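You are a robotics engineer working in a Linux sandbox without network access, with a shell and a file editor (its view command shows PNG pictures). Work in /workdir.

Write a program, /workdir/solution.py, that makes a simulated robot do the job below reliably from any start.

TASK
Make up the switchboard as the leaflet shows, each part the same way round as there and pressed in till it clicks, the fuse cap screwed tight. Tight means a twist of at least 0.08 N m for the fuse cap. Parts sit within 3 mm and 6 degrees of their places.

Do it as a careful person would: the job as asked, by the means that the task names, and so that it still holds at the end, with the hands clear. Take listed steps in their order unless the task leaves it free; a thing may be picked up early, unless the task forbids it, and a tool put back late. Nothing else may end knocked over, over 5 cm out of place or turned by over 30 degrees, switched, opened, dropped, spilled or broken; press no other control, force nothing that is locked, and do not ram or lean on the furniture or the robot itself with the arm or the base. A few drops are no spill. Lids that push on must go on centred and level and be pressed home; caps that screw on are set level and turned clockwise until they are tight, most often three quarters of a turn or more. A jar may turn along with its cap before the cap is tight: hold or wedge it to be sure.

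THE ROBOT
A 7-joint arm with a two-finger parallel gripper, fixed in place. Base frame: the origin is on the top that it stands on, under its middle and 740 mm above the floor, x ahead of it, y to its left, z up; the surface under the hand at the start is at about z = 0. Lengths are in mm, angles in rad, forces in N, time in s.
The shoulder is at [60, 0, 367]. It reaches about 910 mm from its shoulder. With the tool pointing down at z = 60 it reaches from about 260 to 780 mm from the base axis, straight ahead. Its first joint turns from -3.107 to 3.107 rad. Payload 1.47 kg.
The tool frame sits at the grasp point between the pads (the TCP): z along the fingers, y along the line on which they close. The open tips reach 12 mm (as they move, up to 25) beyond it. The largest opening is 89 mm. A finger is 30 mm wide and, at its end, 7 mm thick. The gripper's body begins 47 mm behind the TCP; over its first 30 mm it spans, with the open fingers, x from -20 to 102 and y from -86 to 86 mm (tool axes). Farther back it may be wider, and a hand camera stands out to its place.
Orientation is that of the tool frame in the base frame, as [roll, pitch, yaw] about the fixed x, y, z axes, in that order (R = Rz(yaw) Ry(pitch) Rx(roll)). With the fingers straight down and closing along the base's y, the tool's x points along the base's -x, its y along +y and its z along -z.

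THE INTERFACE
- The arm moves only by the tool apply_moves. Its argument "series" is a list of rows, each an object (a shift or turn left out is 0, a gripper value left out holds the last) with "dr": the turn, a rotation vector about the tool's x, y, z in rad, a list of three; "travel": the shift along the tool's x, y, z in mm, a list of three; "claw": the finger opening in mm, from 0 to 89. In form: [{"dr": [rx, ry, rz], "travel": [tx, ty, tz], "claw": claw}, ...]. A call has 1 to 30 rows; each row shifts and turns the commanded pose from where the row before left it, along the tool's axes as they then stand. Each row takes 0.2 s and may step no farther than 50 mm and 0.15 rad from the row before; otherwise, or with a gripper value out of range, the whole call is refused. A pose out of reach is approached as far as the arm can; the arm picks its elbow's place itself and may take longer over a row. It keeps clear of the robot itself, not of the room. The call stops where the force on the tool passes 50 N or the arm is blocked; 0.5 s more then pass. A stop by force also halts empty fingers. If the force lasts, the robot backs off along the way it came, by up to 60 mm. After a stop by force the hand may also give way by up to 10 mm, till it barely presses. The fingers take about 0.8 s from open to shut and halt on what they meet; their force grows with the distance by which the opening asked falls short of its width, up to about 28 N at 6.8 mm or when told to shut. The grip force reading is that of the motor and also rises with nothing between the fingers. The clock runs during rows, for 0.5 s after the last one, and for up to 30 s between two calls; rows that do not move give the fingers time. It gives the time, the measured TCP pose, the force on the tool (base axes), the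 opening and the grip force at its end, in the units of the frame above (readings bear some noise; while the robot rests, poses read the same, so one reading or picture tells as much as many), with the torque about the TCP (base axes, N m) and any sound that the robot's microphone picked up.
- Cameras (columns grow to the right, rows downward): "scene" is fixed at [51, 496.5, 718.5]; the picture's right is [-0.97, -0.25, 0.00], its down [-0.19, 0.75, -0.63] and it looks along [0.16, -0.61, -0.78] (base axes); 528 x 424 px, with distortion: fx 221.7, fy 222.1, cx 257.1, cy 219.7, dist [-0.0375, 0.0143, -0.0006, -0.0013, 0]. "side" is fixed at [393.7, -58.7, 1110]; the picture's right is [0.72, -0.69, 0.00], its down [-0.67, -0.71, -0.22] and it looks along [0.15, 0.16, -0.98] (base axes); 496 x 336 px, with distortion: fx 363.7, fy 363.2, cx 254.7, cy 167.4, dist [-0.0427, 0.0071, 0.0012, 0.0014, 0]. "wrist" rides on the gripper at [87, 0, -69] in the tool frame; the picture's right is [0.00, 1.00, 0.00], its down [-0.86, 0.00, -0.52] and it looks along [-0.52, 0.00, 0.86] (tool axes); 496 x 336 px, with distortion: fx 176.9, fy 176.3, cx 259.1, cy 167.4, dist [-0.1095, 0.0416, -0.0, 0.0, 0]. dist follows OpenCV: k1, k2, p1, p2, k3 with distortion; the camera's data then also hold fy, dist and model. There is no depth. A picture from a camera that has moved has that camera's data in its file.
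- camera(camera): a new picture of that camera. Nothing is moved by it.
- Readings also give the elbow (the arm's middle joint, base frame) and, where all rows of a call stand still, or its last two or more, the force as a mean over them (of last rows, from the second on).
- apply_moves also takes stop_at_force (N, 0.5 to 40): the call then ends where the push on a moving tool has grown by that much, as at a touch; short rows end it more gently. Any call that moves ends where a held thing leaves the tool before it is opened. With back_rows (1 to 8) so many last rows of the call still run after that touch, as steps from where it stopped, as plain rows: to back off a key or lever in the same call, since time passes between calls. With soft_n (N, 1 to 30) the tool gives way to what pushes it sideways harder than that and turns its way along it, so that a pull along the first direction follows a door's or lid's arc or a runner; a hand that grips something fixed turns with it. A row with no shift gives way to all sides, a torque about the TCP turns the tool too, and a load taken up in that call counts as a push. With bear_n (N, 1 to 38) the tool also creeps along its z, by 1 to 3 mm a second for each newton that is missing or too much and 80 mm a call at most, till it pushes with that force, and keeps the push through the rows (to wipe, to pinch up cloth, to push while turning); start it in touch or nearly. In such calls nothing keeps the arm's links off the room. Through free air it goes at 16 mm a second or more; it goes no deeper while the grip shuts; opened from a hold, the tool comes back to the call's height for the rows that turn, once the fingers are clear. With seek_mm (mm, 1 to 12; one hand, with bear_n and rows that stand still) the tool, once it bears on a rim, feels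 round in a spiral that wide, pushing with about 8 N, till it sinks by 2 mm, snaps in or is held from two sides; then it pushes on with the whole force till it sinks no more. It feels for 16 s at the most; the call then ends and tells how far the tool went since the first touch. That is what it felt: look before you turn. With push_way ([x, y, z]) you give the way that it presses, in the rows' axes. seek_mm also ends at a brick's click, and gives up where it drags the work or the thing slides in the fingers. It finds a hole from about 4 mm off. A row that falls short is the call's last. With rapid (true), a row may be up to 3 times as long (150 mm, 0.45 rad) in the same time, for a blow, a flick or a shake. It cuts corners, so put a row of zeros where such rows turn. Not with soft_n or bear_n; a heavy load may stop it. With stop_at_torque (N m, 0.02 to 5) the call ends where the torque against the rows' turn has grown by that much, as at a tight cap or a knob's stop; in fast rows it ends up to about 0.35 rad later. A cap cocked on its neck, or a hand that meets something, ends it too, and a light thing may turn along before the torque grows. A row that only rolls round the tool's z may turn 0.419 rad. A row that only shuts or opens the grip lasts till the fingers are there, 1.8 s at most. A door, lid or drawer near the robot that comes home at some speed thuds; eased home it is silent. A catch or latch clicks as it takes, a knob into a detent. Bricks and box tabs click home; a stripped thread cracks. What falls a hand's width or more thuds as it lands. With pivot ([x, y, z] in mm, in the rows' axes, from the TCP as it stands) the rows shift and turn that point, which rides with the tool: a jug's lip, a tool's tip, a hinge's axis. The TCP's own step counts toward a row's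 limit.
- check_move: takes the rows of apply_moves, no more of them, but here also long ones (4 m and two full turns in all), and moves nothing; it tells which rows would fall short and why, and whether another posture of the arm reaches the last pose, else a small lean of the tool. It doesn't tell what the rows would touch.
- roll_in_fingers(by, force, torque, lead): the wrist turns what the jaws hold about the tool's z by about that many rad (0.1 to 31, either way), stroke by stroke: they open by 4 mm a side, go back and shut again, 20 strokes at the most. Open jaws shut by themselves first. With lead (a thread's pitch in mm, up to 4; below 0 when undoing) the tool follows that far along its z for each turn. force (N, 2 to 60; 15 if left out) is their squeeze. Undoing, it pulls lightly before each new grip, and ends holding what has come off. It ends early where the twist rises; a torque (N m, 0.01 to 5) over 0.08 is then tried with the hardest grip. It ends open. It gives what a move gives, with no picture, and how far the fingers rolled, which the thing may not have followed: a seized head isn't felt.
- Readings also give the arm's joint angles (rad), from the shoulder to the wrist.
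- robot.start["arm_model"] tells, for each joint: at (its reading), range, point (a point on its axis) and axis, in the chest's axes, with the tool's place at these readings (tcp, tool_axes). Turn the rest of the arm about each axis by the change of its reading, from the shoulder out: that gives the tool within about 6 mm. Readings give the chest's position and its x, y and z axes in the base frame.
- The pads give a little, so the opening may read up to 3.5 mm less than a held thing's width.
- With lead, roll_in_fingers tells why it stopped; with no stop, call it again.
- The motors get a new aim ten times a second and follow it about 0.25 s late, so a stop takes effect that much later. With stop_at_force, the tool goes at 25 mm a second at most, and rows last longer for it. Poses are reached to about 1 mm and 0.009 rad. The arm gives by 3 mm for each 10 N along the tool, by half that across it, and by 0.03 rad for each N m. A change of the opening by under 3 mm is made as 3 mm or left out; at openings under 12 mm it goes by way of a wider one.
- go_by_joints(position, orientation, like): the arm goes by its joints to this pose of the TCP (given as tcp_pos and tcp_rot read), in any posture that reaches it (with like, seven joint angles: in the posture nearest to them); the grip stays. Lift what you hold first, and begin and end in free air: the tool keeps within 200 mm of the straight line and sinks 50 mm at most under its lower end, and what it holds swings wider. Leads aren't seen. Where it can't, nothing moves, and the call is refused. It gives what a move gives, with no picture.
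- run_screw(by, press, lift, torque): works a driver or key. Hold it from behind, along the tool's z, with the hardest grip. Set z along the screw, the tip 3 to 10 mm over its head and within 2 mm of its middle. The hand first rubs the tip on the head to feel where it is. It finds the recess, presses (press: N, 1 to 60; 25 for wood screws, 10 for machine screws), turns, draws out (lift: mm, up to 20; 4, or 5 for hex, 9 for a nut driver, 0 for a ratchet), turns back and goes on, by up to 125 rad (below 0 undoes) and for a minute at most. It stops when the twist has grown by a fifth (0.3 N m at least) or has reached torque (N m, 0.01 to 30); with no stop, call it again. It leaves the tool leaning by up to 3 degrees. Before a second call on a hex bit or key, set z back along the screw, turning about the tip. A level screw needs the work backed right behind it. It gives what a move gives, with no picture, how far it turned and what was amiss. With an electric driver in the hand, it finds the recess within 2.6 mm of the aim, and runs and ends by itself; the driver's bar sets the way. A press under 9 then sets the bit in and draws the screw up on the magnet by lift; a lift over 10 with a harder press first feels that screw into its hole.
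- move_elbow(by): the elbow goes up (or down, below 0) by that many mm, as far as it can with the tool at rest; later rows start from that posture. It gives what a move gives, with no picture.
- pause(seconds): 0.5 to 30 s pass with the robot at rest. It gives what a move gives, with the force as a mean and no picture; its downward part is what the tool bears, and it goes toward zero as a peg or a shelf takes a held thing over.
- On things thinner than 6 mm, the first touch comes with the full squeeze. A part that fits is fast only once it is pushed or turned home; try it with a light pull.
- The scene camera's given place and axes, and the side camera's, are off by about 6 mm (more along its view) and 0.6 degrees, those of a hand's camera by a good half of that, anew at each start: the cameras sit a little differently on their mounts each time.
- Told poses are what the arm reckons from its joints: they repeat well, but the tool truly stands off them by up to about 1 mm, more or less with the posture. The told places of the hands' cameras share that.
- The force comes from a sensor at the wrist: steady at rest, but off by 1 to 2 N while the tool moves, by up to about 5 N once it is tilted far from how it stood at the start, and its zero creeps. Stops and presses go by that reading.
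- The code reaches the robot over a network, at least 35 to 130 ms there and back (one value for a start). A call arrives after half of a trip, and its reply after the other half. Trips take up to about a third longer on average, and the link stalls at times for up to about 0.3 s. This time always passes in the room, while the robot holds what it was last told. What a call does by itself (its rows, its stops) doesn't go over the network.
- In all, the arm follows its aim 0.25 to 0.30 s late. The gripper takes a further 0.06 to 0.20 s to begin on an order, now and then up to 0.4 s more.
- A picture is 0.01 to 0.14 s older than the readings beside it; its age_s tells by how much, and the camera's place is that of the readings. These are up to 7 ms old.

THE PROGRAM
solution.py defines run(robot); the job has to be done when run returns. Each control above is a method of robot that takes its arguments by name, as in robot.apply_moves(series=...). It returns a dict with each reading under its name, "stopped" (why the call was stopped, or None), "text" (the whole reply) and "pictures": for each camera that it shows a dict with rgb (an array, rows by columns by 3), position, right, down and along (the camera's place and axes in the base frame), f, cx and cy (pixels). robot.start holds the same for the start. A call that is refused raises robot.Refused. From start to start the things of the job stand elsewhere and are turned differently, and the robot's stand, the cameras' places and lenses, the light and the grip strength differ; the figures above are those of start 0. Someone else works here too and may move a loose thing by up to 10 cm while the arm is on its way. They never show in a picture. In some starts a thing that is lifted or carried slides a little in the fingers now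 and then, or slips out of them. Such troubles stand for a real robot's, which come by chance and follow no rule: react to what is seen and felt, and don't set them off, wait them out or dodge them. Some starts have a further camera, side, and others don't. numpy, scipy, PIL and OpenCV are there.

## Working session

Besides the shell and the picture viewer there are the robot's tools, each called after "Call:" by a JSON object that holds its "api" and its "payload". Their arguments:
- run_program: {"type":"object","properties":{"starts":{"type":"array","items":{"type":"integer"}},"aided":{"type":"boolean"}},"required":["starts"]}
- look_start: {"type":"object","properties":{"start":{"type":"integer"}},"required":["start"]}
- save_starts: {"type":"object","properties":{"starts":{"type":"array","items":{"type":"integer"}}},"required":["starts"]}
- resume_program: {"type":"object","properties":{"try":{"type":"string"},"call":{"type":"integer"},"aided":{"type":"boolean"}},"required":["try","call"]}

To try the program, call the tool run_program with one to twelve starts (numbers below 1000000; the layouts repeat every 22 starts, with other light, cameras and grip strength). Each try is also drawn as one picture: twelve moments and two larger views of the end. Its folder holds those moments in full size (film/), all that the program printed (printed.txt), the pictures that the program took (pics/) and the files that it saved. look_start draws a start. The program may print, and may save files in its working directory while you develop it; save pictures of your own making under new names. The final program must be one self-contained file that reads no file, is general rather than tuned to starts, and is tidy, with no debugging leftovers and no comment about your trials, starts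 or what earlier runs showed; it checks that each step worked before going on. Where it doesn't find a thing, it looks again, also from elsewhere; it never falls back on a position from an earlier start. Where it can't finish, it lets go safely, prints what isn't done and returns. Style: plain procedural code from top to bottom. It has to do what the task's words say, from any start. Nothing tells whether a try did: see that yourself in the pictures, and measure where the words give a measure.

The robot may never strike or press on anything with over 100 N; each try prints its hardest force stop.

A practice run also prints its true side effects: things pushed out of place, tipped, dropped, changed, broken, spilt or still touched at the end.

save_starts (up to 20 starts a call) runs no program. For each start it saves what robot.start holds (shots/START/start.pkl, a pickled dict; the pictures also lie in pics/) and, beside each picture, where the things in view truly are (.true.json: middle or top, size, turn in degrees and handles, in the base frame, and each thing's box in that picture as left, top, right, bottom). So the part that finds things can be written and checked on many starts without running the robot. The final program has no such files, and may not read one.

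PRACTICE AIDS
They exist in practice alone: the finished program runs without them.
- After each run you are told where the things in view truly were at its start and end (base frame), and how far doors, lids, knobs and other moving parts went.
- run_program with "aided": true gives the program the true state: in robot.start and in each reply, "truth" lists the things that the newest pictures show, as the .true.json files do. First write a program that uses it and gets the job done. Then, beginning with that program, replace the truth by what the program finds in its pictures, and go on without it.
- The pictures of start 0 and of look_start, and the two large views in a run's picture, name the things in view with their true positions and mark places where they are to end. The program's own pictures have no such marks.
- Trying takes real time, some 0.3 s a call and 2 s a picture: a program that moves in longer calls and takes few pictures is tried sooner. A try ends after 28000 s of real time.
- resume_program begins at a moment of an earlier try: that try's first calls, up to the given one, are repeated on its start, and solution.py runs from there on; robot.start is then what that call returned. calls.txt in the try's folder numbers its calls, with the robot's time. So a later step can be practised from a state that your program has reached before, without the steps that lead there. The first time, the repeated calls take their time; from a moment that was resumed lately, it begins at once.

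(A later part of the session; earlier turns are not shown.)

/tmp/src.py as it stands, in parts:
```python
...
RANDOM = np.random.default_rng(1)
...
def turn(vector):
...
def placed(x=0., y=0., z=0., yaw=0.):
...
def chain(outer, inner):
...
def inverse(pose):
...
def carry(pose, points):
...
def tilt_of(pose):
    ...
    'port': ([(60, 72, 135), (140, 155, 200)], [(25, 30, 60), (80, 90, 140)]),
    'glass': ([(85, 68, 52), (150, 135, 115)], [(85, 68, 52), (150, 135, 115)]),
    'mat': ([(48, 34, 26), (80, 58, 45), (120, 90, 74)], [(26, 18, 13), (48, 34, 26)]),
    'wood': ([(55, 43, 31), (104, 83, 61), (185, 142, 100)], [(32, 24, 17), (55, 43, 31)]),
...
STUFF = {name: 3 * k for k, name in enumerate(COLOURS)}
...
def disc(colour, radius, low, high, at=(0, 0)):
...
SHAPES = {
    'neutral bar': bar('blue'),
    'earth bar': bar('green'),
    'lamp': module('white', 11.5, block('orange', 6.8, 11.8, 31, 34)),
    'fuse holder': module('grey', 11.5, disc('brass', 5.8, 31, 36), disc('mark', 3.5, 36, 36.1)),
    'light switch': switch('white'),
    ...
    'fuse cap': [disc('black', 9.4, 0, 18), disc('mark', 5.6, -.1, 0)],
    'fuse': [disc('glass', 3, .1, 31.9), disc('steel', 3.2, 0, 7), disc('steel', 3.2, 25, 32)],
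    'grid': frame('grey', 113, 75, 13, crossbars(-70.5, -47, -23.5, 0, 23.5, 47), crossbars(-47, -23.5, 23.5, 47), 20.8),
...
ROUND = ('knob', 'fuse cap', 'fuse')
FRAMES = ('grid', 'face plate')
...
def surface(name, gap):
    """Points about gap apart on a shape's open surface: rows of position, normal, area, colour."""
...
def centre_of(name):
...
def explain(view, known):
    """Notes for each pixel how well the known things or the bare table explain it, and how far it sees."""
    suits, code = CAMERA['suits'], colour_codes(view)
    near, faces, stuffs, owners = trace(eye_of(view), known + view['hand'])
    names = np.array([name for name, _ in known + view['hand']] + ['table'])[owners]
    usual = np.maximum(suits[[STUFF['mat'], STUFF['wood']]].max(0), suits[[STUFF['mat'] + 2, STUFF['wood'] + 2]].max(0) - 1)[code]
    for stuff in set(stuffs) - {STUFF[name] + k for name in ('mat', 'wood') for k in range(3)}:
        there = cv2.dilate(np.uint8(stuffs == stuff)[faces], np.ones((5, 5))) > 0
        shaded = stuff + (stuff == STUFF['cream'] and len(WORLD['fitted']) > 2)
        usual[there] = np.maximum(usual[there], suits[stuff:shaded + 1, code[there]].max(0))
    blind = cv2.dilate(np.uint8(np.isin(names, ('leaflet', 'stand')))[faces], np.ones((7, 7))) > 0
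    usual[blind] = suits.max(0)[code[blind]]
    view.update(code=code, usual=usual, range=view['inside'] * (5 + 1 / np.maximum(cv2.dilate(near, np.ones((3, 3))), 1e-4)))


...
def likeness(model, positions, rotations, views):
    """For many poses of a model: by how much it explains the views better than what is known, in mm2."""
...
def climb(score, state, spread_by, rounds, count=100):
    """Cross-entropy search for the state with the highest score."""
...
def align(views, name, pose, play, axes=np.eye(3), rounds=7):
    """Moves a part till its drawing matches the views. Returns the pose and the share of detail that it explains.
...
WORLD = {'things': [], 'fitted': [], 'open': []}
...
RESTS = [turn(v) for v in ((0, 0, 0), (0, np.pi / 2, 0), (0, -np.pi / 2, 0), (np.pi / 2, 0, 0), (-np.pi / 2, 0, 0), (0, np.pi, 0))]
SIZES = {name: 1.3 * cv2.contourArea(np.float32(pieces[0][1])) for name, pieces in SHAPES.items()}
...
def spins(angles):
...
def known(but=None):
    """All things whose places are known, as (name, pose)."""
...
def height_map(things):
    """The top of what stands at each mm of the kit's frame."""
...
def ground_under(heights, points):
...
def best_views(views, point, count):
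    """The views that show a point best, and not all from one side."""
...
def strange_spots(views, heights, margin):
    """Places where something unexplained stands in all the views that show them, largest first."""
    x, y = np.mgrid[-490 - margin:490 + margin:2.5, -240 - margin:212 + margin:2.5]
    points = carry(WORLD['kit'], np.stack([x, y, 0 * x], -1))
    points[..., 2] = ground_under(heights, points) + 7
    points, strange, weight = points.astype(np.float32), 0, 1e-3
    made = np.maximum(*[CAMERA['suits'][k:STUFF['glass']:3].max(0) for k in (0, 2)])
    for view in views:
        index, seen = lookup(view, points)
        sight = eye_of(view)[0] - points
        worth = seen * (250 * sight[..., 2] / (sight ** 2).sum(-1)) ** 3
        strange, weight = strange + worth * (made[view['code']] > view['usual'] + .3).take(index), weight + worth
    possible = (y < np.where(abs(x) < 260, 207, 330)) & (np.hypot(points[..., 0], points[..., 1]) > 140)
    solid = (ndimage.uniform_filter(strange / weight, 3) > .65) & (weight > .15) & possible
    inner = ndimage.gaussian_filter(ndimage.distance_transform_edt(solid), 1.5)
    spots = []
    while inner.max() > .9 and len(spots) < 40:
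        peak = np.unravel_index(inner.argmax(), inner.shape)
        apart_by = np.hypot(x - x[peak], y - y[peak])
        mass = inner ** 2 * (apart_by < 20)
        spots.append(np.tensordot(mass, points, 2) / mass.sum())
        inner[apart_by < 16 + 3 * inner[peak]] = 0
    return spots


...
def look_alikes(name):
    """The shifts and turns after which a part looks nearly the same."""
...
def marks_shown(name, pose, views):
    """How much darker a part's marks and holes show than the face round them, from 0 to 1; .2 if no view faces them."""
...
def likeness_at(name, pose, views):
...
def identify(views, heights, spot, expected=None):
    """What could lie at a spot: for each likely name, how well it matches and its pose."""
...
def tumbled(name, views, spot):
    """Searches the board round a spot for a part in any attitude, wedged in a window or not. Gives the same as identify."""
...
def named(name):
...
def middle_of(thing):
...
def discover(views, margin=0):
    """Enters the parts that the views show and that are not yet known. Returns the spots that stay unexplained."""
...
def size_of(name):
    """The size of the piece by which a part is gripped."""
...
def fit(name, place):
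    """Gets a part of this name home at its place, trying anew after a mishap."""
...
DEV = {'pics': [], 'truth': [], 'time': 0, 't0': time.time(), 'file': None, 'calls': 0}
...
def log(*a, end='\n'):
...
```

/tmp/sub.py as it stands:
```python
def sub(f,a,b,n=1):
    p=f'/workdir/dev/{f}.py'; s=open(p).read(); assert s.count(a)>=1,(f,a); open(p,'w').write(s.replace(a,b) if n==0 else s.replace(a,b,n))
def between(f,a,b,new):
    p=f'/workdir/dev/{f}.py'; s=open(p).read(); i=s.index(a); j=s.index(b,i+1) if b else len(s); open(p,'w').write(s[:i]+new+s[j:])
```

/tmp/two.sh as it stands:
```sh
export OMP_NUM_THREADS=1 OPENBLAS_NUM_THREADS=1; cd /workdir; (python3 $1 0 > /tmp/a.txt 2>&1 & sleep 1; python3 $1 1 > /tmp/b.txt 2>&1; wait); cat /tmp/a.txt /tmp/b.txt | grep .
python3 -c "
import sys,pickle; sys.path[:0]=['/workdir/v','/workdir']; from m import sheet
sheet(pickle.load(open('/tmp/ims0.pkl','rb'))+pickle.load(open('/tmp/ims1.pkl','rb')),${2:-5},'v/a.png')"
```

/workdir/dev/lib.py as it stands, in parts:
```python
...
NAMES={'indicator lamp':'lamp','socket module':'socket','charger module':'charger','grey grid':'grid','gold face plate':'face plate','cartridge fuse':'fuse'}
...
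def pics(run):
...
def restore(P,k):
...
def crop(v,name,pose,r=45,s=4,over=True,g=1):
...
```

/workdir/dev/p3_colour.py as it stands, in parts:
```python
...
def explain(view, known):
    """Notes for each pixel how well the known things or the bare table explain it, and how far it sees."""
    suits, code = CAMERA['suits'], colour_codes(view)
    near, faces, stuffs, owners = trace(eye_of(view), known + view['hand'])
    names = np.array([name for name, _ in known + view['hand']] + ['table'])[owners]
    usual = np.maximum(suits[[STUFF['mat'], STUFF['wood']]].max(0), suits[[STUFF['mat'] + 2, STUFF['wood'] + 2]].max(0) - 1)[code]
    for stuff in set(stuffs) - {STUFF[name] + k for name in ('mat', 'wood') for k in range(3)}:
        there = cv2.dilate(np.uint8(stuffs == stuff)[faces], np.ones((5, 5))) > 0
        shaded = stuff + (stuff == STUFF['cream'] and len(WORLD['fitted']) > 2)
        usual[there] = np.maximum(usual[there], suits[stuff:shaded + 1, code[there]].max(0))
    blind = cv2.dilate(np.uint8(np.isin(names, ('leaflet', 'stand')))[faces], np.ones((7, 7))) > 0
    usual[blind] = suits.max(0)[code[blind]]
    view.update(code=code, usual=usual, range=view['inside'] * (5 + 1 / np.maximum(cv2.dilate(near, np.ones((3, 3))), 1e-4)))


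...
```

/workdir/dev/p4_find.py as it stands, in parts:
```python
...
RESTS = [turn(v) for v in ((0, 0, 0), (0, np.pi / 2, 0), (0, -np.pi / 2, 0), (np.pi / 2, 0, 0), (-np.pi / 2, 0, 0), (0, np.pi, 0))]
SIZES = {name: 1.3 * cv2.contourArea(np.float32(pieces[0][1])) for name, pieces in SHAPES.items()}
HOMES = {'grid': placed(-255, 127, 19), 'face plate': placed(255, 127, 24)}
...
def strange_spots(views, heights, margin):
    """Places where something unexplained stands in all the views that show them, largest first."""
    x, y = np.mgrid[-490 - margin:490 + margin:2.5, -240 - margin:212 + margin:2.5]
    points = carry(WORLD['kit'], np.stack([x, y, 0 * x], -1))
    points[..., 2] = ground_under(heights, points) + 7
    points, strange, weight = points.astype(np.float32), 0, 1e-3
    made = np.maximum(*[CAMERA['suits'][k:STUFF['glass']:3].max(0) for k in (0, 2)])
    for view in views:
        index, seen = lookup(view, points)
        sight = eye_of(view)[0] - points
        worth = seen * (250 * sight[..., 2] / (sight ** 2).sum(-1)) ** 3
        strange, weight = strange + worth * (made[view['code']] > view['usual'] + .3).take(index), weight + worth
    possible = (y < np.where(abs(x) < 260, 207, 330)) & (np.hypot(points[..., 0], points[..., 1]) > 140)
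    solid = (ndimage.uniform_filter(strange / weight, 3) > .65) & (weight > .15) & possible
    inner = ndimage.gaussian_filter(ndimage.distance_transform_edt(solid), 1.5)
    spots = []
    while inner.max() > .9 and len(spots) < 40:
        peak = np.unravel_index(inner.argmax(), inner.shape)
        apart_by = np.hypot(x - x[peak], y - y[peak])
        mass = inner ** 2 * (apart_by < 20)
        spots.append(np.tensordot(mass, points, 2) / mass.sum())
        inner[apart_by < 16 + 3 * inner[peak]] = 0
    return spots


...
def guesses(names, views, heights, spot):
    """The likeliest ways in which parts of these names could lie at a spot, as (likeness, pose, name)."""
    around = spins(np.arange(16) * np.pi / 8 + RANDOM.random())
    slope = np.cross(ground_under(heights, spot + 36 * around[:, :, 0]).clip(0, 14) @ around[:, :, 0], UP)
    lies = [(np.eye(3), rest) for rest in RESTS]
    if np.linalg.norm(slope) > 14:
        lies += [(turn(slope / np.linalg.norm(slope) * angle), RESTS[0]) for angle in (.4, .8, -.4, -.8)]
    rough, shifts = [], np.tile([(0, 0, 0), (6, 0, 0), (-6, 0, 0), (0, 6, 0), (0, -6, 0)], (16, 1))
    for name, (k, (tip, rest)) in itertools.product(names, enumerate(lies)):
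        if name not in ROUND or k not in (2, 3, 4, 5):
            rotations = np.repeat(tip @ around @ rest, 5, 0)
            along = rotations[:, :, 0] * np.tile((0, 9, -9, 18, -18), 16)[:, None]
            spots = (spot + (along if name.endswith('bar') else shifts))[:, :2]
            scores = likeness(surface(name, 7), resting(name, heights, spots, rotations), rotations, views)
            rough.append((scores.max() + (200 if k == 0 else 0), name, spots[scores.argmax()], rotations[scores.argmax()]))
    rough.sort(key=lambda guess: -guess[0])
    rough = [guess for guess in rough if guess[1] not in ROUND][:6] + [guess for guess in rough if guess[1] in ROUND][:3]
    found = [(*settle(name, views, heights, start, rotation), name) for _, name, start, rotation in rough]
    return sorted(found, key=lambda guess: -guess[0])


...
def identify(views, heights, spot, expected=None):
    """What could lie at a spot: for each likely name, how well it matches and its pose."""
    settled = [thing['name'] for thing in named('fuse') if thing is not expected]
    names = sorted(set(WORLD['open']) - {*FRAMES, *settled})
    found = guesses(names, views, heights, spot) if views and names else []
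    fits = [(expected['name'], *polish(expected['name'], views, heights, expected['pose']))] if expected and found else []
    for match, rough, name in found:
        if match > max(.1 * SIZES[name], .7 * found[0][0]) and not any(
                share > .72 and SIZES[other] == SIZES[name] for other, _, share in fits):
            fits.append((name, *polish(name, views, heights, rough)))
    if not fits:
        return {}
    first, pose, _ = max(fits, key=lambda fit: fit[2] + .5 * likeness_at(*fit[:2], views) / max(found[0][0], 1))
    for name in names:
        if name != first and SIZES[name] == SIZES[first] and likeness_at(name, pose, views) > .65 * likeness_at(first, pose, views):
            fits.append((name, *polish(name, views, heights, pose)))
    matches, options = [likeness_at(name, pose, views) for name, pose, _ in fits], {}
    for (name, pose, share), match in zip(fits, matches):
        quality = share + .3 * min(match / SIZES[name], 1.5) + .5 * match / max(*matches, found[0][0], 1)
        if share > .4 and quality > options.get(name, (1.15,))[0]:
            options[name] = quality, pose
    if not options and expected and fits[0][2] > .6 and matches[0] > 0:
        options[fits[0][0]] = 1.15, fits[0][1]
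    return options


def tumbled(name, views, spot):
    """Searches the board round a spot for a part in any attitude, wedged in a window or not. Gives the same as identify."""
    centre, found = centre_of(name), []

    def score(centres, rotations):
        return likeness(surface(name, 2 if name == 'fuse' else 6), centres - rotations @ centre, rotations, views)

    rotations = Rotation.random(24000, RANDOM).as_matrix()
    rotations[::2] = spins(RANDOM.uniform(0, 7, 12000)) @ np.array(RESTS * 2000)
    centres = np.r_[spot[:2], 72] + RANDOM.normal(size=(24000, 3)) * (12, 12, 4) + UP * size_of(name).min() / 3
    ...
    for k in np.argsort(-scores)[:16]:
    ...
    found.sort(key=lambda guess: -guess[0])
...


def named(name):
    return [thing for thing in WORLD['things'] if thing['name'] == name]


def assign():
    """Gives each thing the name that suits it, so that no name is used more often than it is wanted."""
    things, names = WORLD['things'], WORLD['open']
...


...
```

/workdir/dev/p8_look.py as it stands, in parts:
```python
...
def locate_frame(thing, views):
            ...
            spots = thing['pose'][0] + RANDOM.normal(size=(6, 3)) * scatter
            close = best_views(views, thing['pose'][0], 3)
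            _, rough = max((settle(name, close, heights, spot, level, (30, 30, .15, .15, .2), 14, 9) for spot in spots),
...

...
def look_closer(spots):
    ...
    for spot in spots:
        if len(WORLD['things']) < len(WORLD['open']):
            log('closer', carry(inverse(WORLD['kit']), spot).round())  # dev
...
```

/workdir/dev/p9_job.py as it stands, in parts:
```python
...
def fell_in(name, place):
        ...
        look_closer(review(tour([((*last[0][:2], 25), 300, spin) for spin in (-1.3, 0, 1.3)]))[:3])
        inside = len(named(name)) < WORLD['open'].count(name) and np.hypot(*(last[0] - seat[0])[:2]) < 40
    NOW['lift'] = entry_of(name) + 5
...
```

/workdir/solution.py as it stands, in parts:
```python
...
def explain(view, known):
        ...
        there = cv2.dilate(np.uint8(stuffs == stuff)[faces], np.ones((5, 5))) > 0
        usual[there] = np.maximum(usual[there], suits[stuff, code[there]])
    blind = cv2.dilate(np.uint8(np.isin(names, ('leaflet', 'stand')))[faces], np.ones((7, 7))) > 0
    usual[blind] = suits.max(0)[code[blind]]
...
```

View /workdir/v/a.png

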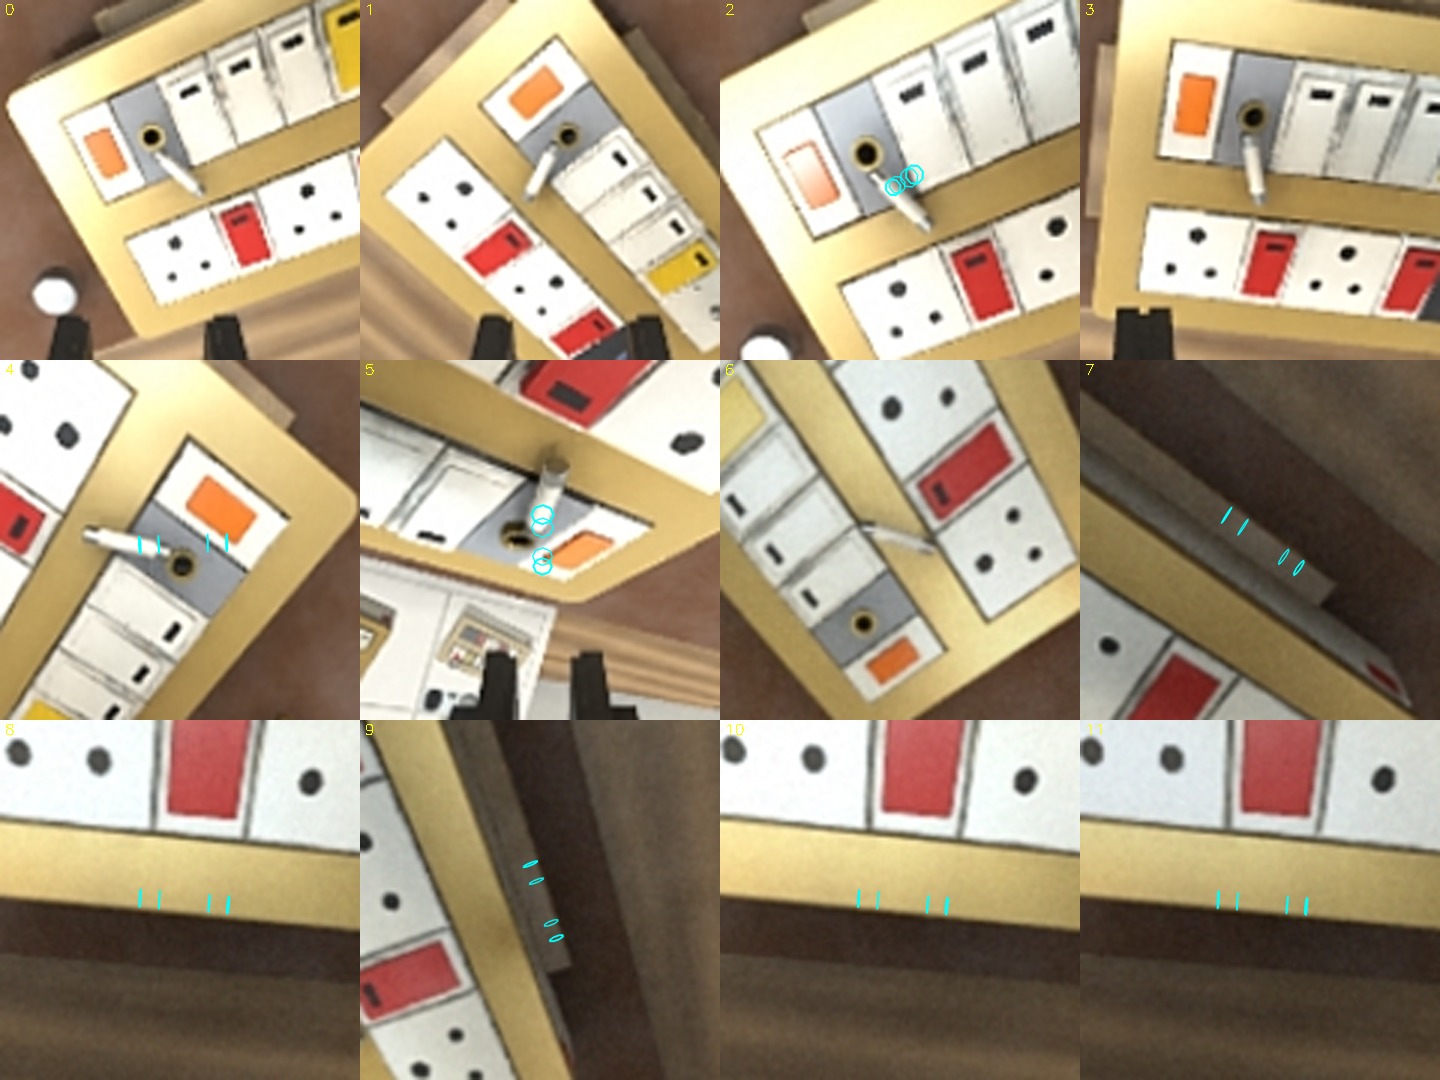

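```bash
cd /workdir; export OMP_NUM_THREADS=1 OPENBLAS_NUM_THREADS=1; cp -r dev /tmp/dev_bak7; python3 - <<'E'
exec(open('/tmp/sub.py').read())
sub('p1_models',"disc('glass', 3, .1, 31.9)","disc('white', 3, .1, 31.9)")
sub('p1_models',"    'glass': ([(85, 68, 52), (150, 135, 115)], [(85, 68, 52), (150, 135, 115)]),\n","")
sub('p4_find',"STUFF['glass']","STUFF['mat']")
E
grep -l 'LOST fuse [0-9]' runs/*/log.txt; grep -h 'LOST fuse [0-9]' runs/*/log.txt | cut -c1-100
cat > dev/k10.py <<'E'
from lib import *
ims=[]
for run,kk in [('024_start34',(92,93,94)),('024_start51',(89,90,91))][int(sys.argv[1])::2]:
    P=pics(run); vs=[restore(P,k) for k in kk]; restore(P,kk[0]); I=inverse(WORLD['kit'])
    for v in vs: explain(v,known())
    H=height_map(known())
    print([carry(I,s).round().tolist() for s in strange_spots(vs,H,120)])
    t=time.time(); left=discover(vs,120); print(time.time()-t,[(t['name'],carry(I,middle_of(t)).round(),np.degrees(tilt_of(t['pose'])).round(),{k:round(float(v[0]),2) for k,v in t['options'].items()}) for t in WORLD['things']])
    tr=[t for t in P[kk[0]]['truth'] if t['name']=='cartridge fuse'][0]
    o=identify(best_views(vs,np.array(tr['centre']),3),H,np.array(tr['centre'])+(3,3,0)); print({k:(round(float(v[0]),2),carry(I,carry(v[1],centre_of(k))).round()) for k,v in o.items()},carry(I,tr['centre']).round())
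    o=tumbled('fuse',vs,np.array(tr['centre'])+(10,10,0)); print({k:(round(float(v[0]),2),carry(I,carry(v[1],centre_of(k))).round()) for k,v in o.items()})
    for v in vs: ims.append(crop(v,'fuse',o['fuse'][1] if o else placed(*tr['centre']),40,4,bool(o)))
    v=restore(P,kk[0]-1); f=named('fuse')[0]; explain(v,known(f)); print(align([v],'fuse',f['pose'],(2,2,.01,.3,.3,.01))[1]); ims.append(crop(v,'fuse',f['pose'],40,4,False))
pickle.dump(ims,open('/tmp/ims%s.pkl'%sys.argv[1],'wb'))
E
bash /tmp/two.sh dev/k10.py 4
```

```text
runs/024_start34/log.txt
runs/024_start51/log.txt
LOST fuse 0.0 [-59.  37. 107.]
LOST fuse 0.0 [-56.  37. 106.]
[[59.0, 28.0, 81.0], [9.0, 31.0, 84.0], [53.0, -38.0, 81.0], [56.0, -14.0, 81.0], [80.0, -39.0, 81.0], [-58.0, 21.0, 81.0], [79.0, -16.0, 81.0], [-16.0, 36.0, 85.0], [83.0, 29.0, 81.0], [34.0, 40.0, 85.0]]
0.7207903861999512 [('knob', array([-167.,  -52.,   20.]), np.float64(0.0), {'knob': 1.81}), ('fuse cap', array([ 229., -129.,    9.]), np.float64(0.0), {'fuse cap': 1.71}), ('fuse', array([-57.,  26.,  89.]), np.float64(34.0), {'fuse': 1.48})]
{} [-53.  15.  79.]
tumbled [136. 133. 130. 130. 129. 128.] ['0.77 1.35', '0.77 1.35', '0.77 1.35', '0.77 1.35']
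{'fuse': (1.77, array([-54.,  17.,  75.]))}
0.465787
[]
0.18004083633422852 [('knob', array([-319.,  -72.,   19.]), np.float64(0.0), {'knob': 1.77}), ('fuse cap', array([ 213., -159.,    9.]), np.float64(180.0), {'fuse cap': 1.49})]
{'fuse': (1.64, array([-38.,   2.,  77.]))} [-37.   1.  77.]
tumbled [114. 114. 114. 113. 110. 109.] ['0.70 1.28', '0.70 1.28', '0.69 1.27', '0.69 1.27']
{'fuse': (1.7, array([-38.,   2.,  77.]))}
0.8515538
```

View /workdir/v/a.png

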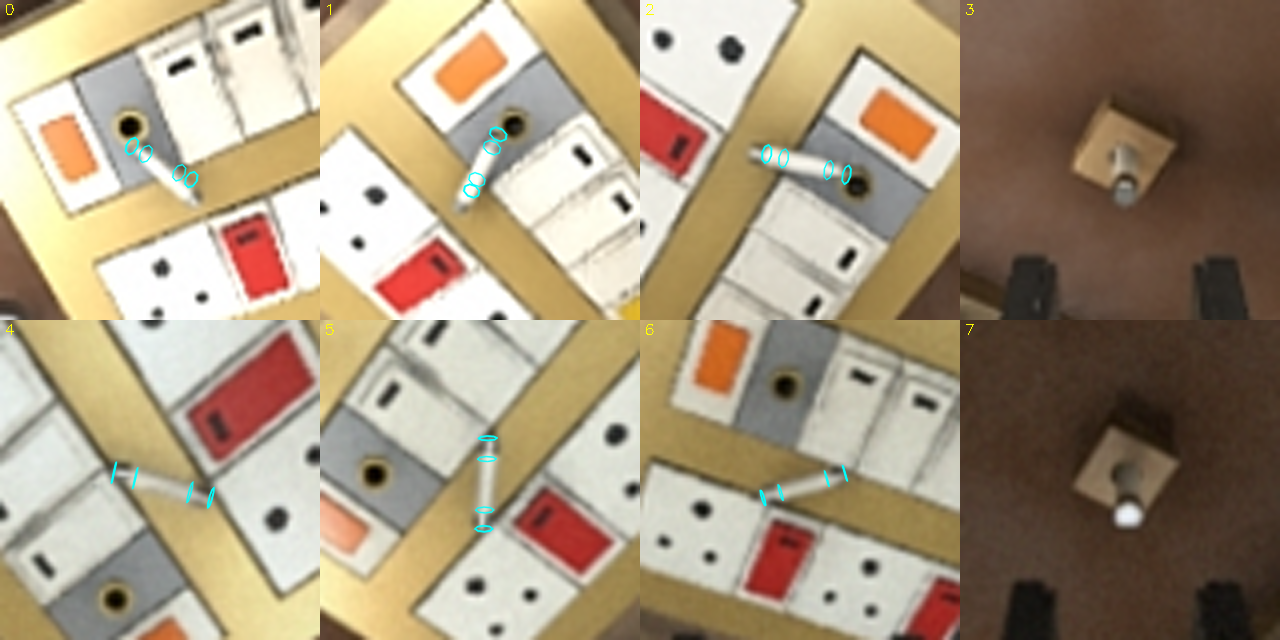

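```bash
cd /workdir; export OMP_NUM_THREADS=1 OPENBLAS_NUM_THREADS=1; python3 - <<'E'
exec(open('/tmp/sub.py').read())
# thin spots for the fuse
sub('p4_find',"    while inner.max() > .9 and len(spots) < 40:","    while inner.max() > (.35 if 'fuse' in missing() else .9) and len(spots) < 40:")
sub('p4_find',"SIZES = {name: 1.3 * cv2.contourArea(np.float32(pieces[0][1])) for name, pieces in SHAPES.items()}",
 "SIZES = {name: max(1.3 * cv2.contourArea(np.float32(pieces[0][1])), 140) for name, pieces in SHAPES.items()}")
sub('p4_find',"        if name not in ROUND or k not in (2, 3, 4, 5):","        if k == 1 or name != 'fuse' and (name not in ROUND or k not in (2, 3, 4, 5)):")
sub('p4_find',"""def assign():""","""def missing():
    return {name for name in WORLD['open'] if len(named(name)) < WORLD['open'].count(name)}


def on_board(point):
    return (abs(carry(inverse(WORLD['board']), point)[:2]) < (113, 75)).all()


def assign():""")
sub('p4_find',"""    settled = [thing['name'] for thing in named('fuse') if thing is not expected]
    names = sorted(set(WORLD['open']) - {*FRAMES, *settled})
""","""    wanted = missing() | {expected['name']} if expected else missing()
    names = sorted(wanted if on_board(spot) or wanted == {'fuse'} else wanted | set(WORLD['open']) - {*FRAMES, 'fuse'})
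""")
sub('p4_find',"""    assign()
    return left""","""    assign()
    return sorted(left, key=on_board)""")
sub('p8_look',"close = best_views(views, thing['pose'][0], 3)","close = best_views(views, thing['pose'][0], 3) or views")
sub('p8_look',"if len(WORLD['things']) < len(WORLD['open']):","if missing():")
sub('p9_job',"inside = len(named(name)) < WORLD['open'].count(name) and np.hypot","inside = name in missing() and np.hypot")
E
sed -i 's/    o=tumbled(.*$/    o={t["name"]:(1,t["pose"]) for t in named("fuse")}\n    for f in named("fuse"): t=time.time(); pl=staging_plan(f); print(pl and (pl["cost"],np.degrees(tilt_of(pl["rest"])),np.degrees(np.arccos(-pl["tool"][1][2,2])),pl["grip"][0].round(1),pl["width"]),time.time()-t)/' dev/k10.py; bash /tmp/two.sh dev/k10.py 4
```

```text
[[59.0, 28.0, 81.0], [9.0, 31.0, 84.0], [53.0, -38.0, 81.0], [56.0, -14.0, 81.0], [80.0, -39.0, 81.0], [-58.0, 21.0, 81.0], [79.0, -16.0, 81.0], [-16.0, 36.0, 85.0], [83.0, 29.0, 81.0], [34.0, 40.0, 85.0], [-57.0, 47.0, 81.0]]
0.3416576385498047 [('knob', array([-167.,  -52.,   20.]), np.float64(0.0), {'knob': 1.81}), ('fuse cap', array([ 229., -129.,    9.]), np.float64(0.0), {'fuse cap': 1.71})]
{'fuse': (1.34, array([-56.,  17.,  78.]))} [-53.  15.  79.]
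0.465787
[[-0.0, 145.0, 33.0], [85.0, -40.0, 81.0]]
0.2278439998626709 [('knob', array([-319.,  -72.,   19.]), np.float64(0.0), {'knob': 1.77}), ('fuse cap', array([ 213., -159.,    9.]), np.float64(180.0), {'fuse cap': 1.49})]
{'fuse': (1.42, array([-37.,   2.,  77.]))} [-37.   1.  77.]
0.8515538
```

```bash
cd /workdir; export OMP_NUM_THREADS=1 OPENBLAS_NUM_THREADS=1; python3 - <<'E'
exec(open('/tmp/sub.py').read())
sub('p4_find',"(.35 if 'fuse' in missing() else .9)",".9")
between('p4_find',"def tumbled(","def named(",'''def rummage(name, views, spot, scatter):
    """Tries a part in all attitudes round a spot, for one that is thin or has tumbled onto the board. Enters what it finds."""
    centre, count, found = centre_of(name), 48000, []
    for view in views:
        explain(view, known())

    def score(centres, rotations):
        return likeness(surface(name, 4 if name == 'fuse' else 6), centres - rotations @ centre, rotations, views)

    rotations = spins(RANDOM.uniform(0, 7, count)) @ np.array(RESTS)[1 if name == 'fuse' else np.arange(count) % 6]
    centres = spot * (1, 1, 0) + RANDOM.normal(size=(count, 3)) * (scatter, scatter, 0)
    if name == 'fuse':
        centres[:, 2] = ground_under(height_map(known()), centres) + 3.2
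    else:
        rotations[::5] = Rotation.random(count // 5, RANDOM).as_matrix()
        centres[:, 2] = RANDOM.normal(72 + size_of(name).min() / 3, 5, count)
    scores = np.concatenate([score(centres[k:k + 2000], rotations[k:k + 2000]) for k in range(0, count, 2000)])
    for k in np.argsort(-scores)[:16]:
        match, state = climb(lambda states: score(states[:, :3], Rotation.from_rotvec(states[:, 3:]).as_matrix() @ rotations[k]),
                             (*centres[k], 0, 0, 0), np.array([4, 4, 3, .2, .2, .2]) / (3 if name == 'fuse' else 1), 8, 80)
        rotation = turn(state[3:]) @ rotations[k]
        found.append((match, (state[:3] - rotation @ centre, rotation)))
    found.sort(key=lambda guess: -guess[0])
    fits = [align(views, name, chain(rough, change), (3, 3, 3, 3, 3, 3), rounds=12)
            for _, rough in found[:6] for change in look_alikes(name)]
    qualities = [share + .4 * marks_shown(name, pose, views) + .5 * min(likeness_at(name, pose, views) / SIZES[name], 1)
                 for pose, share in fits]
    pose, share = fits[np.argmax(qualities)]
    log('rummage', np.round([m for m, _ in found[:3]]), 'share %.2f like %.2f marks %.2f' % (share, likeness_at(name, pose, views) / SIZES[name], marks_shown(name, pose, views)))  # dev
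    return pose


''')
E
python3 - <<'E'
s=open('/workdir/dev/k9.py').read()
i=s.index("    for v in vs: explain"); j=s.index("pickle.dump")
s=s[:i]+'''    I=inverse(WORLD['kit'])
    tr=[(carry(I,t['centre']).round().tolist(),t['tilt']) for t in P[k+1]['truth'] if NAMES.get(t['name'],t['name']).endswith(name) and t['centre'][2]>35 and np.hypot(*(carry(I,t['centre'])-last)[:2])<70]
    print(run[4:],name,'lost',last,'true',tr[-2:],end=' ')
    t=time.time(); p=rummage(name,vs,carry(WORLD['kit'],last),45 if name=='fuse' else 25)
    print('   ->',carry(I,carry(p,centre_of(name))).round(),'tilt %d'%np.degrees(tilt_of(p)),'%.1fs'%(time.time()-t)); ims.append(crop(vs[1],name,p,45,3))
'''+s[j:]
open('/workdir/dev/k9.py','w').write(s)
E
bash /tmp/two.sh dev/k9.py 6
```

```text
start46 lamp lost [-105.0, 55.0, 120.0] true [([-49.0, 48.0, 82.0], 180)] rummage [610. 606. 594.] share 0.25 like -0.12 marks 0.20
   -> [-42.  50.  70.] tilt 149 3.0s
start44 fan regulator lost [28.0, 38.0, 144.0] true [([30.0, 31.0, 97.0], 5)] rummage [1046. 1007.  959.] share 0.86 like 0.21 marks 0.38
   -> [30. 32. 94.] tilt 5 7.9s
start36 socket lost [-71.0, -33.0, 115.0] true [([-70.0, -34.0, 60.0], 0)] rummage [352. 137.  -5.] share 0.90 like 0.20 marks 0.75
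   -> [-70. -34.  60.] tilt 0 6.6s
start59 lamp lost [-82.0, 34.0, 97.0] true [([-96.0, 33.0, 76.0], 85)] rummage [1617. 1581. 1538.] share 0.82 like 0.94 marks 0.20
   -> [-95.  33.  76.] tilt 81 2.6s
start32 fuse holder lost [-59.0, 33.0, 97.0] true [([-62.0, 33.0, 82.0], 12)] rummage [204. 199. 184.] share 0.15 like -0.18 marks 0.20
   -> [-38.  42.  73.] tilt 149 2.8s
start48 lamp lost [-82.0, 34.0, 97.0] true [([-91.0, 35.0, 76.0], 85)] rummage [1705. 1694. 1670.] share 0.82 like 0.84 marks 0.20
   -> [-90.  35.  76.] tilt 80 2.7s
start34 fuse lost [-59.0, 37.0, 107.0] true [([-53.0, 15.0, 79.0], 91)] rummage [109. 107. 103.] share 0.82 like 0.41 marks 0.20
   -> [-54.  13.  80.] tilt 88 1.6s
start42 fuse holder lost [42.0, 63.0, 147.0] true [([60.0, 31.0, 38.0], 83)] rummage [834. 820. 740.] share 0.38 like 0.22 marks 0.20
   -> [72. 42. 60.] tilt 147 3.0s
start55 fuse holder lost [-59.0, 35.0, 114.0] true [([-60.0, 30.0, 81.0], 21)] rummage [458. 400. 356.] share 0.37 like 0.03 marks 0.20
   -> [-44.  28.  84.] tilt 86 3.1s
start44 power switch lost [42.0, -38.0, 99.0] true [([32.0, -38.0, 82.0], 55)] rummage [1068. 1055. 1051.] share 0.78 like 0.34 marks 0.37
   -> [ 35. -38.  82.] tilt 57 3.4s
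start39 charger lost [85.0, -36.0, 100.0] true [([92.0, -39.0, 81.0], 0)] rummage [3092. 3010. 2989.] share 0.77 like 0.71 marks 0.20
   -> [ 93. -41.  81.] tilt 2 6.2s
start61 socket lost [-6.0, -29.0, 111.0] true [([2.0, -38.0, 79.0], 35), ([-71.0, -34.0, 59.0], 0)] rummage [1073.  974.  961.] share 0.87 like 0.10 marks 0.67
   -> [  2. -38.  79.] tilt 34 7.1s
start32 power switch lost [-22.0, 32.0, 130.0] true [([-8.0, 1.0, 91.0], 47), ([-35.0, -35.0, 61.0], 0)] rummage [1376. 1347. 1338.] share 0.07 like 0.70 marks 0.35
   -> [-5.  5. 68.] tilt 50 3.8s
start59 knob lost [77.0, 29.0, 116.0] true [] rummage [1082. 1048.  990.] share 0.38 like 1.43 marks 0.20
   -> [140.  -0.  42.] tilt 34 2.5s
start51 fuse lost [-56.0, 37.0, 106.0] true [([-37.0, 1.0, 77.0], 90)] rummage [132. 127. 122.] share 0.70 like 0.73 marks 0.20
   -> [-37.   2.  77.] tilt 88 1.5s
start36 knob lost [104.0, -11.0, 145.0] true [] rummage [0. 0. 0.] share 0.00 like 0.00 marks 0.20
   -> [88. 30. 54.] tilt 10 1.2s
```

View /workdir/v/a.png

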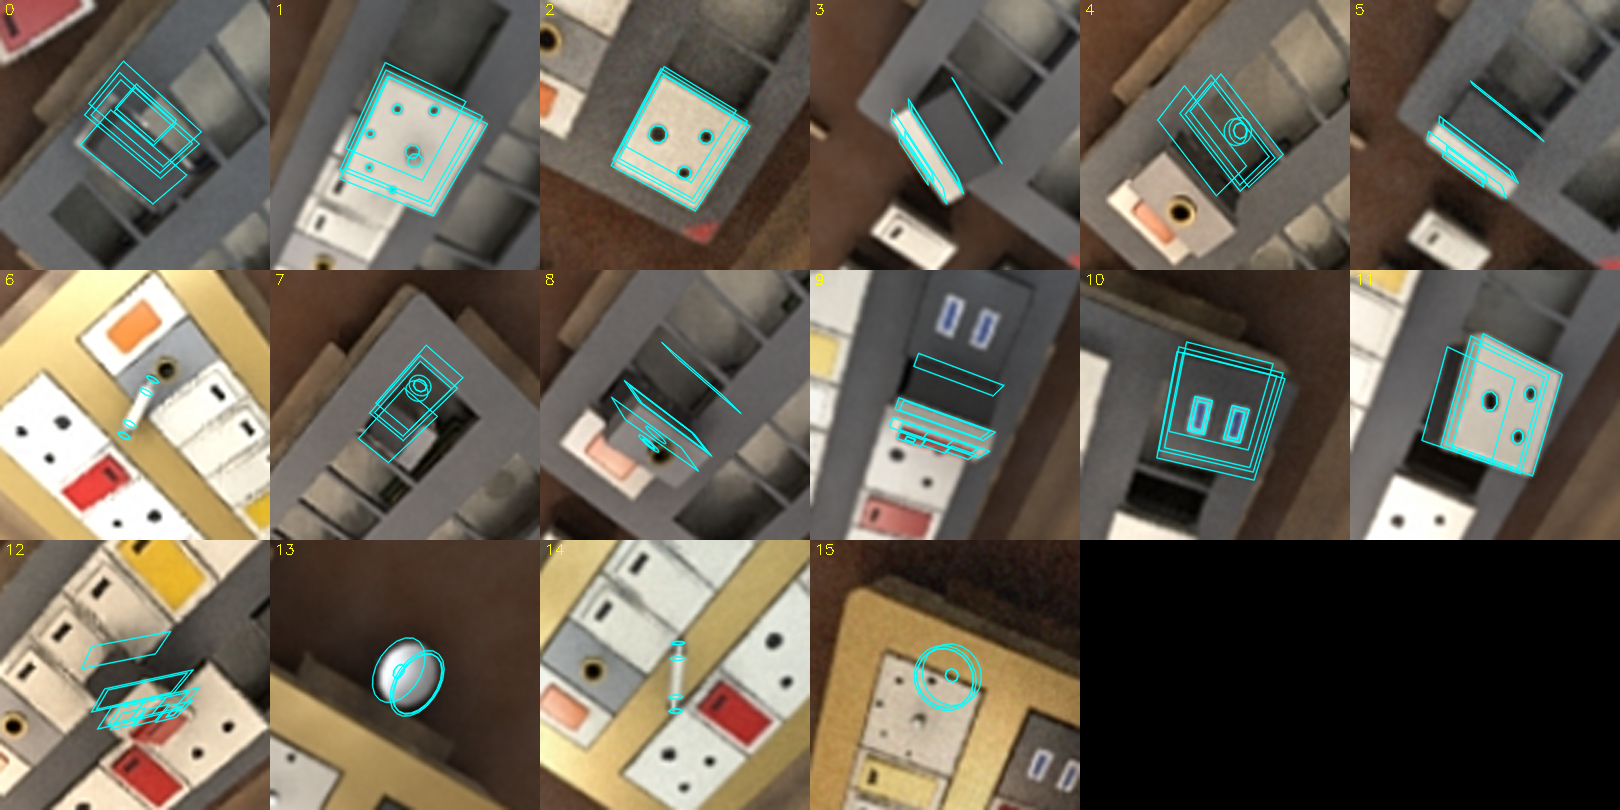

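```bash
cd /workdir; export OMP_NUM_THREADS=1 OPENBLAS_NUM_THREADS=1; python3 - <<'E'
exec(open('/tmp/sub.py').read())
between('p4_find',"def rummage(","def named(",'''def rummage(name, views, spot, scatter):
    """Tries a missing part in all attitudes round a spot, and enters it if it is there.

    This finds the thin fuse, and parts that have tumbled onto the board.
    """
    centre, fits, heights = centre_of(name), [], height_map(known())
    if name not in missing() or not views or not (name == 'fuse' or on_board(spot, 40)):
        return
    for view in views:
        explain(view, known())

    def score(centres, rotations):
        return likeness(surface(name, 4 if name == 'fuse' else 6), centres - rotations @ centre, rotations, views)

    for rest in [RESTS[1]] * 6 if name == 'fuse' else RESTS:
        rotations = Rotation.from_rotvec(RANDOM.normal(size=(8000, 3)) * (.05 if name == 'fuse' else .25)).as_matrix()
        rotations = spins(RANDOM.uniform(0, 7, 8000)) @ rotations @ rest
        centres = RANDOM.normal((*spot[:2], 72 + size_of(name).min() / 3), (scatter, scatter, 6), (8000, 3))
        if name == 'fuse':
            centres[:, 2] = ground_under(heights, centres) + 3.2
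        scores = np.concatenate([score(centres[k:k + 2000], rotations[k:k + 2000]) for k in range(0, 8000, 2000)])
        for k in np.argsort(-scores)[:4]:
            _, state = climb(lambda states: score(states[:, :3], Rotation.from_rotvec(states[:, 3:]).as_matrix() @ rotations[k]),
                             (*centres[k], 0, 0, 0), np.array([4, 4, 3, .2, .2, .2]) / (3 if name == 'fuse' else 1), 8, 80)
            rotation = turn(state[3:]) @ rotations[k]
            fits.append(align(views, name, (state[:3] - rotation @ centre, rotation), np.full(6, 3), rounds=12))
    fits.sort(key=lambda fit: -fit[1])
    fits = [align(views, name, chain(rough, change), np.full(6, 3), rounds=12) for rough, _ in fits[:3] for change in look_alikes(name)]
    pose, share = max(fits, key=lambda fit: fit[1] + .4 * marks_shown(name, fit[0], views))
    log('rummage share %.2f like %.2f marks %.2f' % (share, likeness_at(name, pose, views) / SIZES[name], marks_shown(name, pose, views)), carry(inverse(WORLD['kit']), carry(pose, centre)).round(), 't%d' % np.degrees(tilt_of(pose)))  # dev
    DEV['last'] = pose  # dev
    if share > .6 and likeness_at(name, pose, views) > 0:
        WORLD['things'].append({'name': name, 'pose': pose, 'options': {name: (1 + share, pose)}, 'play': (2, 2, .5, .5, .5, .5)})


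''')
between('p4_find',"def on_board(","def assign(",'''def on_board(points, margin=0):
    """Whether points lie over the board, once the grid closes it."""
    return (abs(carry(inverse(WORLD['board']), points)[..., :2]) < np.add((113, 75), margin)).all(-1) & (len(WORLD['fitted']) > 2)


''')
sub('p4_find',"""    wanted = missing() | {expected['name']} if expected else missing()
    names = sorted(wanted if on_board(spot) or wanted == {'fuse'} else wanted | set(WORLD['open']) - {*FRAMES, 'fuse'})
""","""    names = sorted(set(WORLD['open']) - {*FRAMES, 'fuse'} | ({expected['name']} if expected else set()))
""")
sub('p4_find',"return sorted(left, key=on_board)","return left")
sub('p4_find',"& (np.hypot(points[..., 0], points[..., 1]) > 140)","& (np.hypot(points[..., 0], points[..., 1]) > 140) & ~on_board(points)")
sub('p4_find',"        if k == 1 or name != 'fuse' and (name not in ROUND or k not in (2, 3, 4, 5)):","        if name not in ROUND or k not in (2, 3, 4, 5):")
sub('p3_colour',"""        shaded = stuff + (stuff == STUFF['cream'] and len(WORLD['fitted']) > 2)
        usual[there] = np.maximum(usual[there], suits[stuff:shaded + 1, code[there]].max(0))
""","""        usual[there] = np.maximum(usual[there], suits[stuff, code[there]])
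""")
E
sed -i 's/p=rummage(name,vs,carry(WORLD\[.kit.\],last),45 if name==.fuse. else 25)/WORLD["things"]=[t for t in WORLD["things"] if t["name"]!=name]; rummage(name,vs,carry(WORLD["kit"],last),45 if name=="fuse" else 25); p=DEV["last"]; th=named(name); pl=th and (fitting_plan(th[0],placed(*[s for s in STEPS[len(WORLD["fitted"])][1:]])) or staging_plan(th[0])); print("plan",pl and (round(pl["cost"],1),"rest" in pl),end="")/' dev/k9.py; bash /tmp/two.sh dev/k9.py 6
```

```text
start46 lamp lost [-105.0, 55.0, 120.0] true [([-49.0, 48.0, 82.0], 180)] rummage share 0.37 like 0.19 marks 0.20 [-74.  37.  56.] t89
plan []   -> [-74.  37.  56.] tilt 89 5.4s
start44 fan regulator lost [28.0, 38.0, 144.0] true [([30.0, 31.0, 97.0], 5)] rummage share 0.54 like 0.34 marks 0.20 [68. 33. 90.] t111
plan []   -> [68. 33. 90.] tilt 111 10.6s
start36 socket lost [-71.0, -33.0, 115.0] true [([-70.0, -34.0, 60.0], 0)] rummage share 0.67 like 0.16 marks 0.20 [-38. -33.  52.] t94
plan None   -> [-38. -33.  52.] tilt 94 12.5s
start59 lamp lost [-82.0, 34.0, 97.0] true [([-96.0, 33.0, 76.0], 85)] rummage share 0.81 like 1.13 marks 0.20 [-95.  33.  76.] t81
plan (np.float64(0.7), True)   -> [-95.  33.  76.] tilt 81 5.3s
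start32 fuse holder lost [-59.0, 33.0, 97.0] true [([-62.0, 33.0, 82.0], 12)] rummage share 0.36 like 0.14 marks 0.20 [-43.  36.  62.] t91
plan []   -> [-43.  36.  62.] tilt 91 5.9s
start48 lamp lost [-82.0, 34.0, 97.0] true [([-91.0, 35.0, 76.0], 85)] rummage share 0.82 like 1.09 marks 0.20 [-90.  35.  76.] t80
plan (np.float64(0.7), True)   -> [-90.  35.  76.] tilt 80 5.2s
start34 fuse lost [-59.0, 37.0, 107.0] true [([-53.0, 15.0, 79.0], 91)] rummage share 0.82 like 0.33 marks 0.20 [-54.  13.  81.] t89
plan (np.float64(3.3), True)   -> [-54.  13.  81.] tilt 89 5.4s
start42 fuse holder lost [42.0, 63.0, 147.0] true [([60.0, 31.0, 38.0], 83)] rummage share 0.34 like 1.17 marks 0.20 [71. 47. 61.] t105
plan []   -> [71. 47. 61.] tilt 105 5.5s
start55 fuse holder lost [-59.0, 35.0, 114.0] true [([-60.0, 30.0, 81.0], 21)] rummage share 0.35 like 0.85 marks 0.20 [-43.  39.  53.] t77
plan []   -> [-43.  39.  53.] tilt 77 5.8s
start44 power switch lost [42.0, -38.0, 99.0] true [([32.0, -38.0, 82.0], 55)] rummage share 0.77 like 0.58 marks 0.37 [ 35. -38.  82.] t56
plan (np.float64(0.5), True)   -> [ 35. -38.  82.] tilt 56 6.3s
start39 charger lost [85.0, -36.0, 100.0] true [([92.0, -39.0, 81.0], 0)] rummage share 0.77 like 0.94 marks 0.20 [ 93. -41.  81.] t2
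plan (np.float64(-0.3), False)   -> [ 93. -41.  81.] tilt 2 9.0s
start61 socket lost [-6.0, -29.0, 111.0] true [([2.0, -38.0, 79.0], 35), ([-71.0, -34.0, 59.0], 0)] rummage share 0.62 like 0.18 marks 0.37 [  1. -40.  73.] t28
plan (np.float64(0.4), True)   -> [  1. -40.  73.] tilt 28 8.7s
start32 power switch lost [-22.0, 32.0, 130.0] true [([-8.0, 1.0, 91.0], 47), ([-35.0, -35.0, 61.0], 0)] rummage share 0.45 like 0.40 marks -0.04 [-10.   6.  71.] t43
plan []   -> [-10.   6.  71.] tilt 43 6.1s
start59 knob lost [77.0, 29.0, 116.0] true [] rummage share 0.46 like 1.02 marks 0.20 [141.  -2.  53.] t34
plan []   -> [141.  -2.  53.] tilt 34 4.1s
start51 fuse lost [-56.0, 37.0, 106.0] true [([-37.0, 1.0, 77.0], 90)] rummage share 0.83 like -0.96 marks 0.20 [-62.  56.  73.] t88
plan []   -> [-62.  56.  73.] tilt 88 2.7s
start36 knob lost [104.0, -11.0, 145.0] true [] rummage share 0.60 like -0.01 marks 0.20 [106. -23.  52.] t94
plan []   -> [106. -23.  52.] tilt 94 2.4s
```

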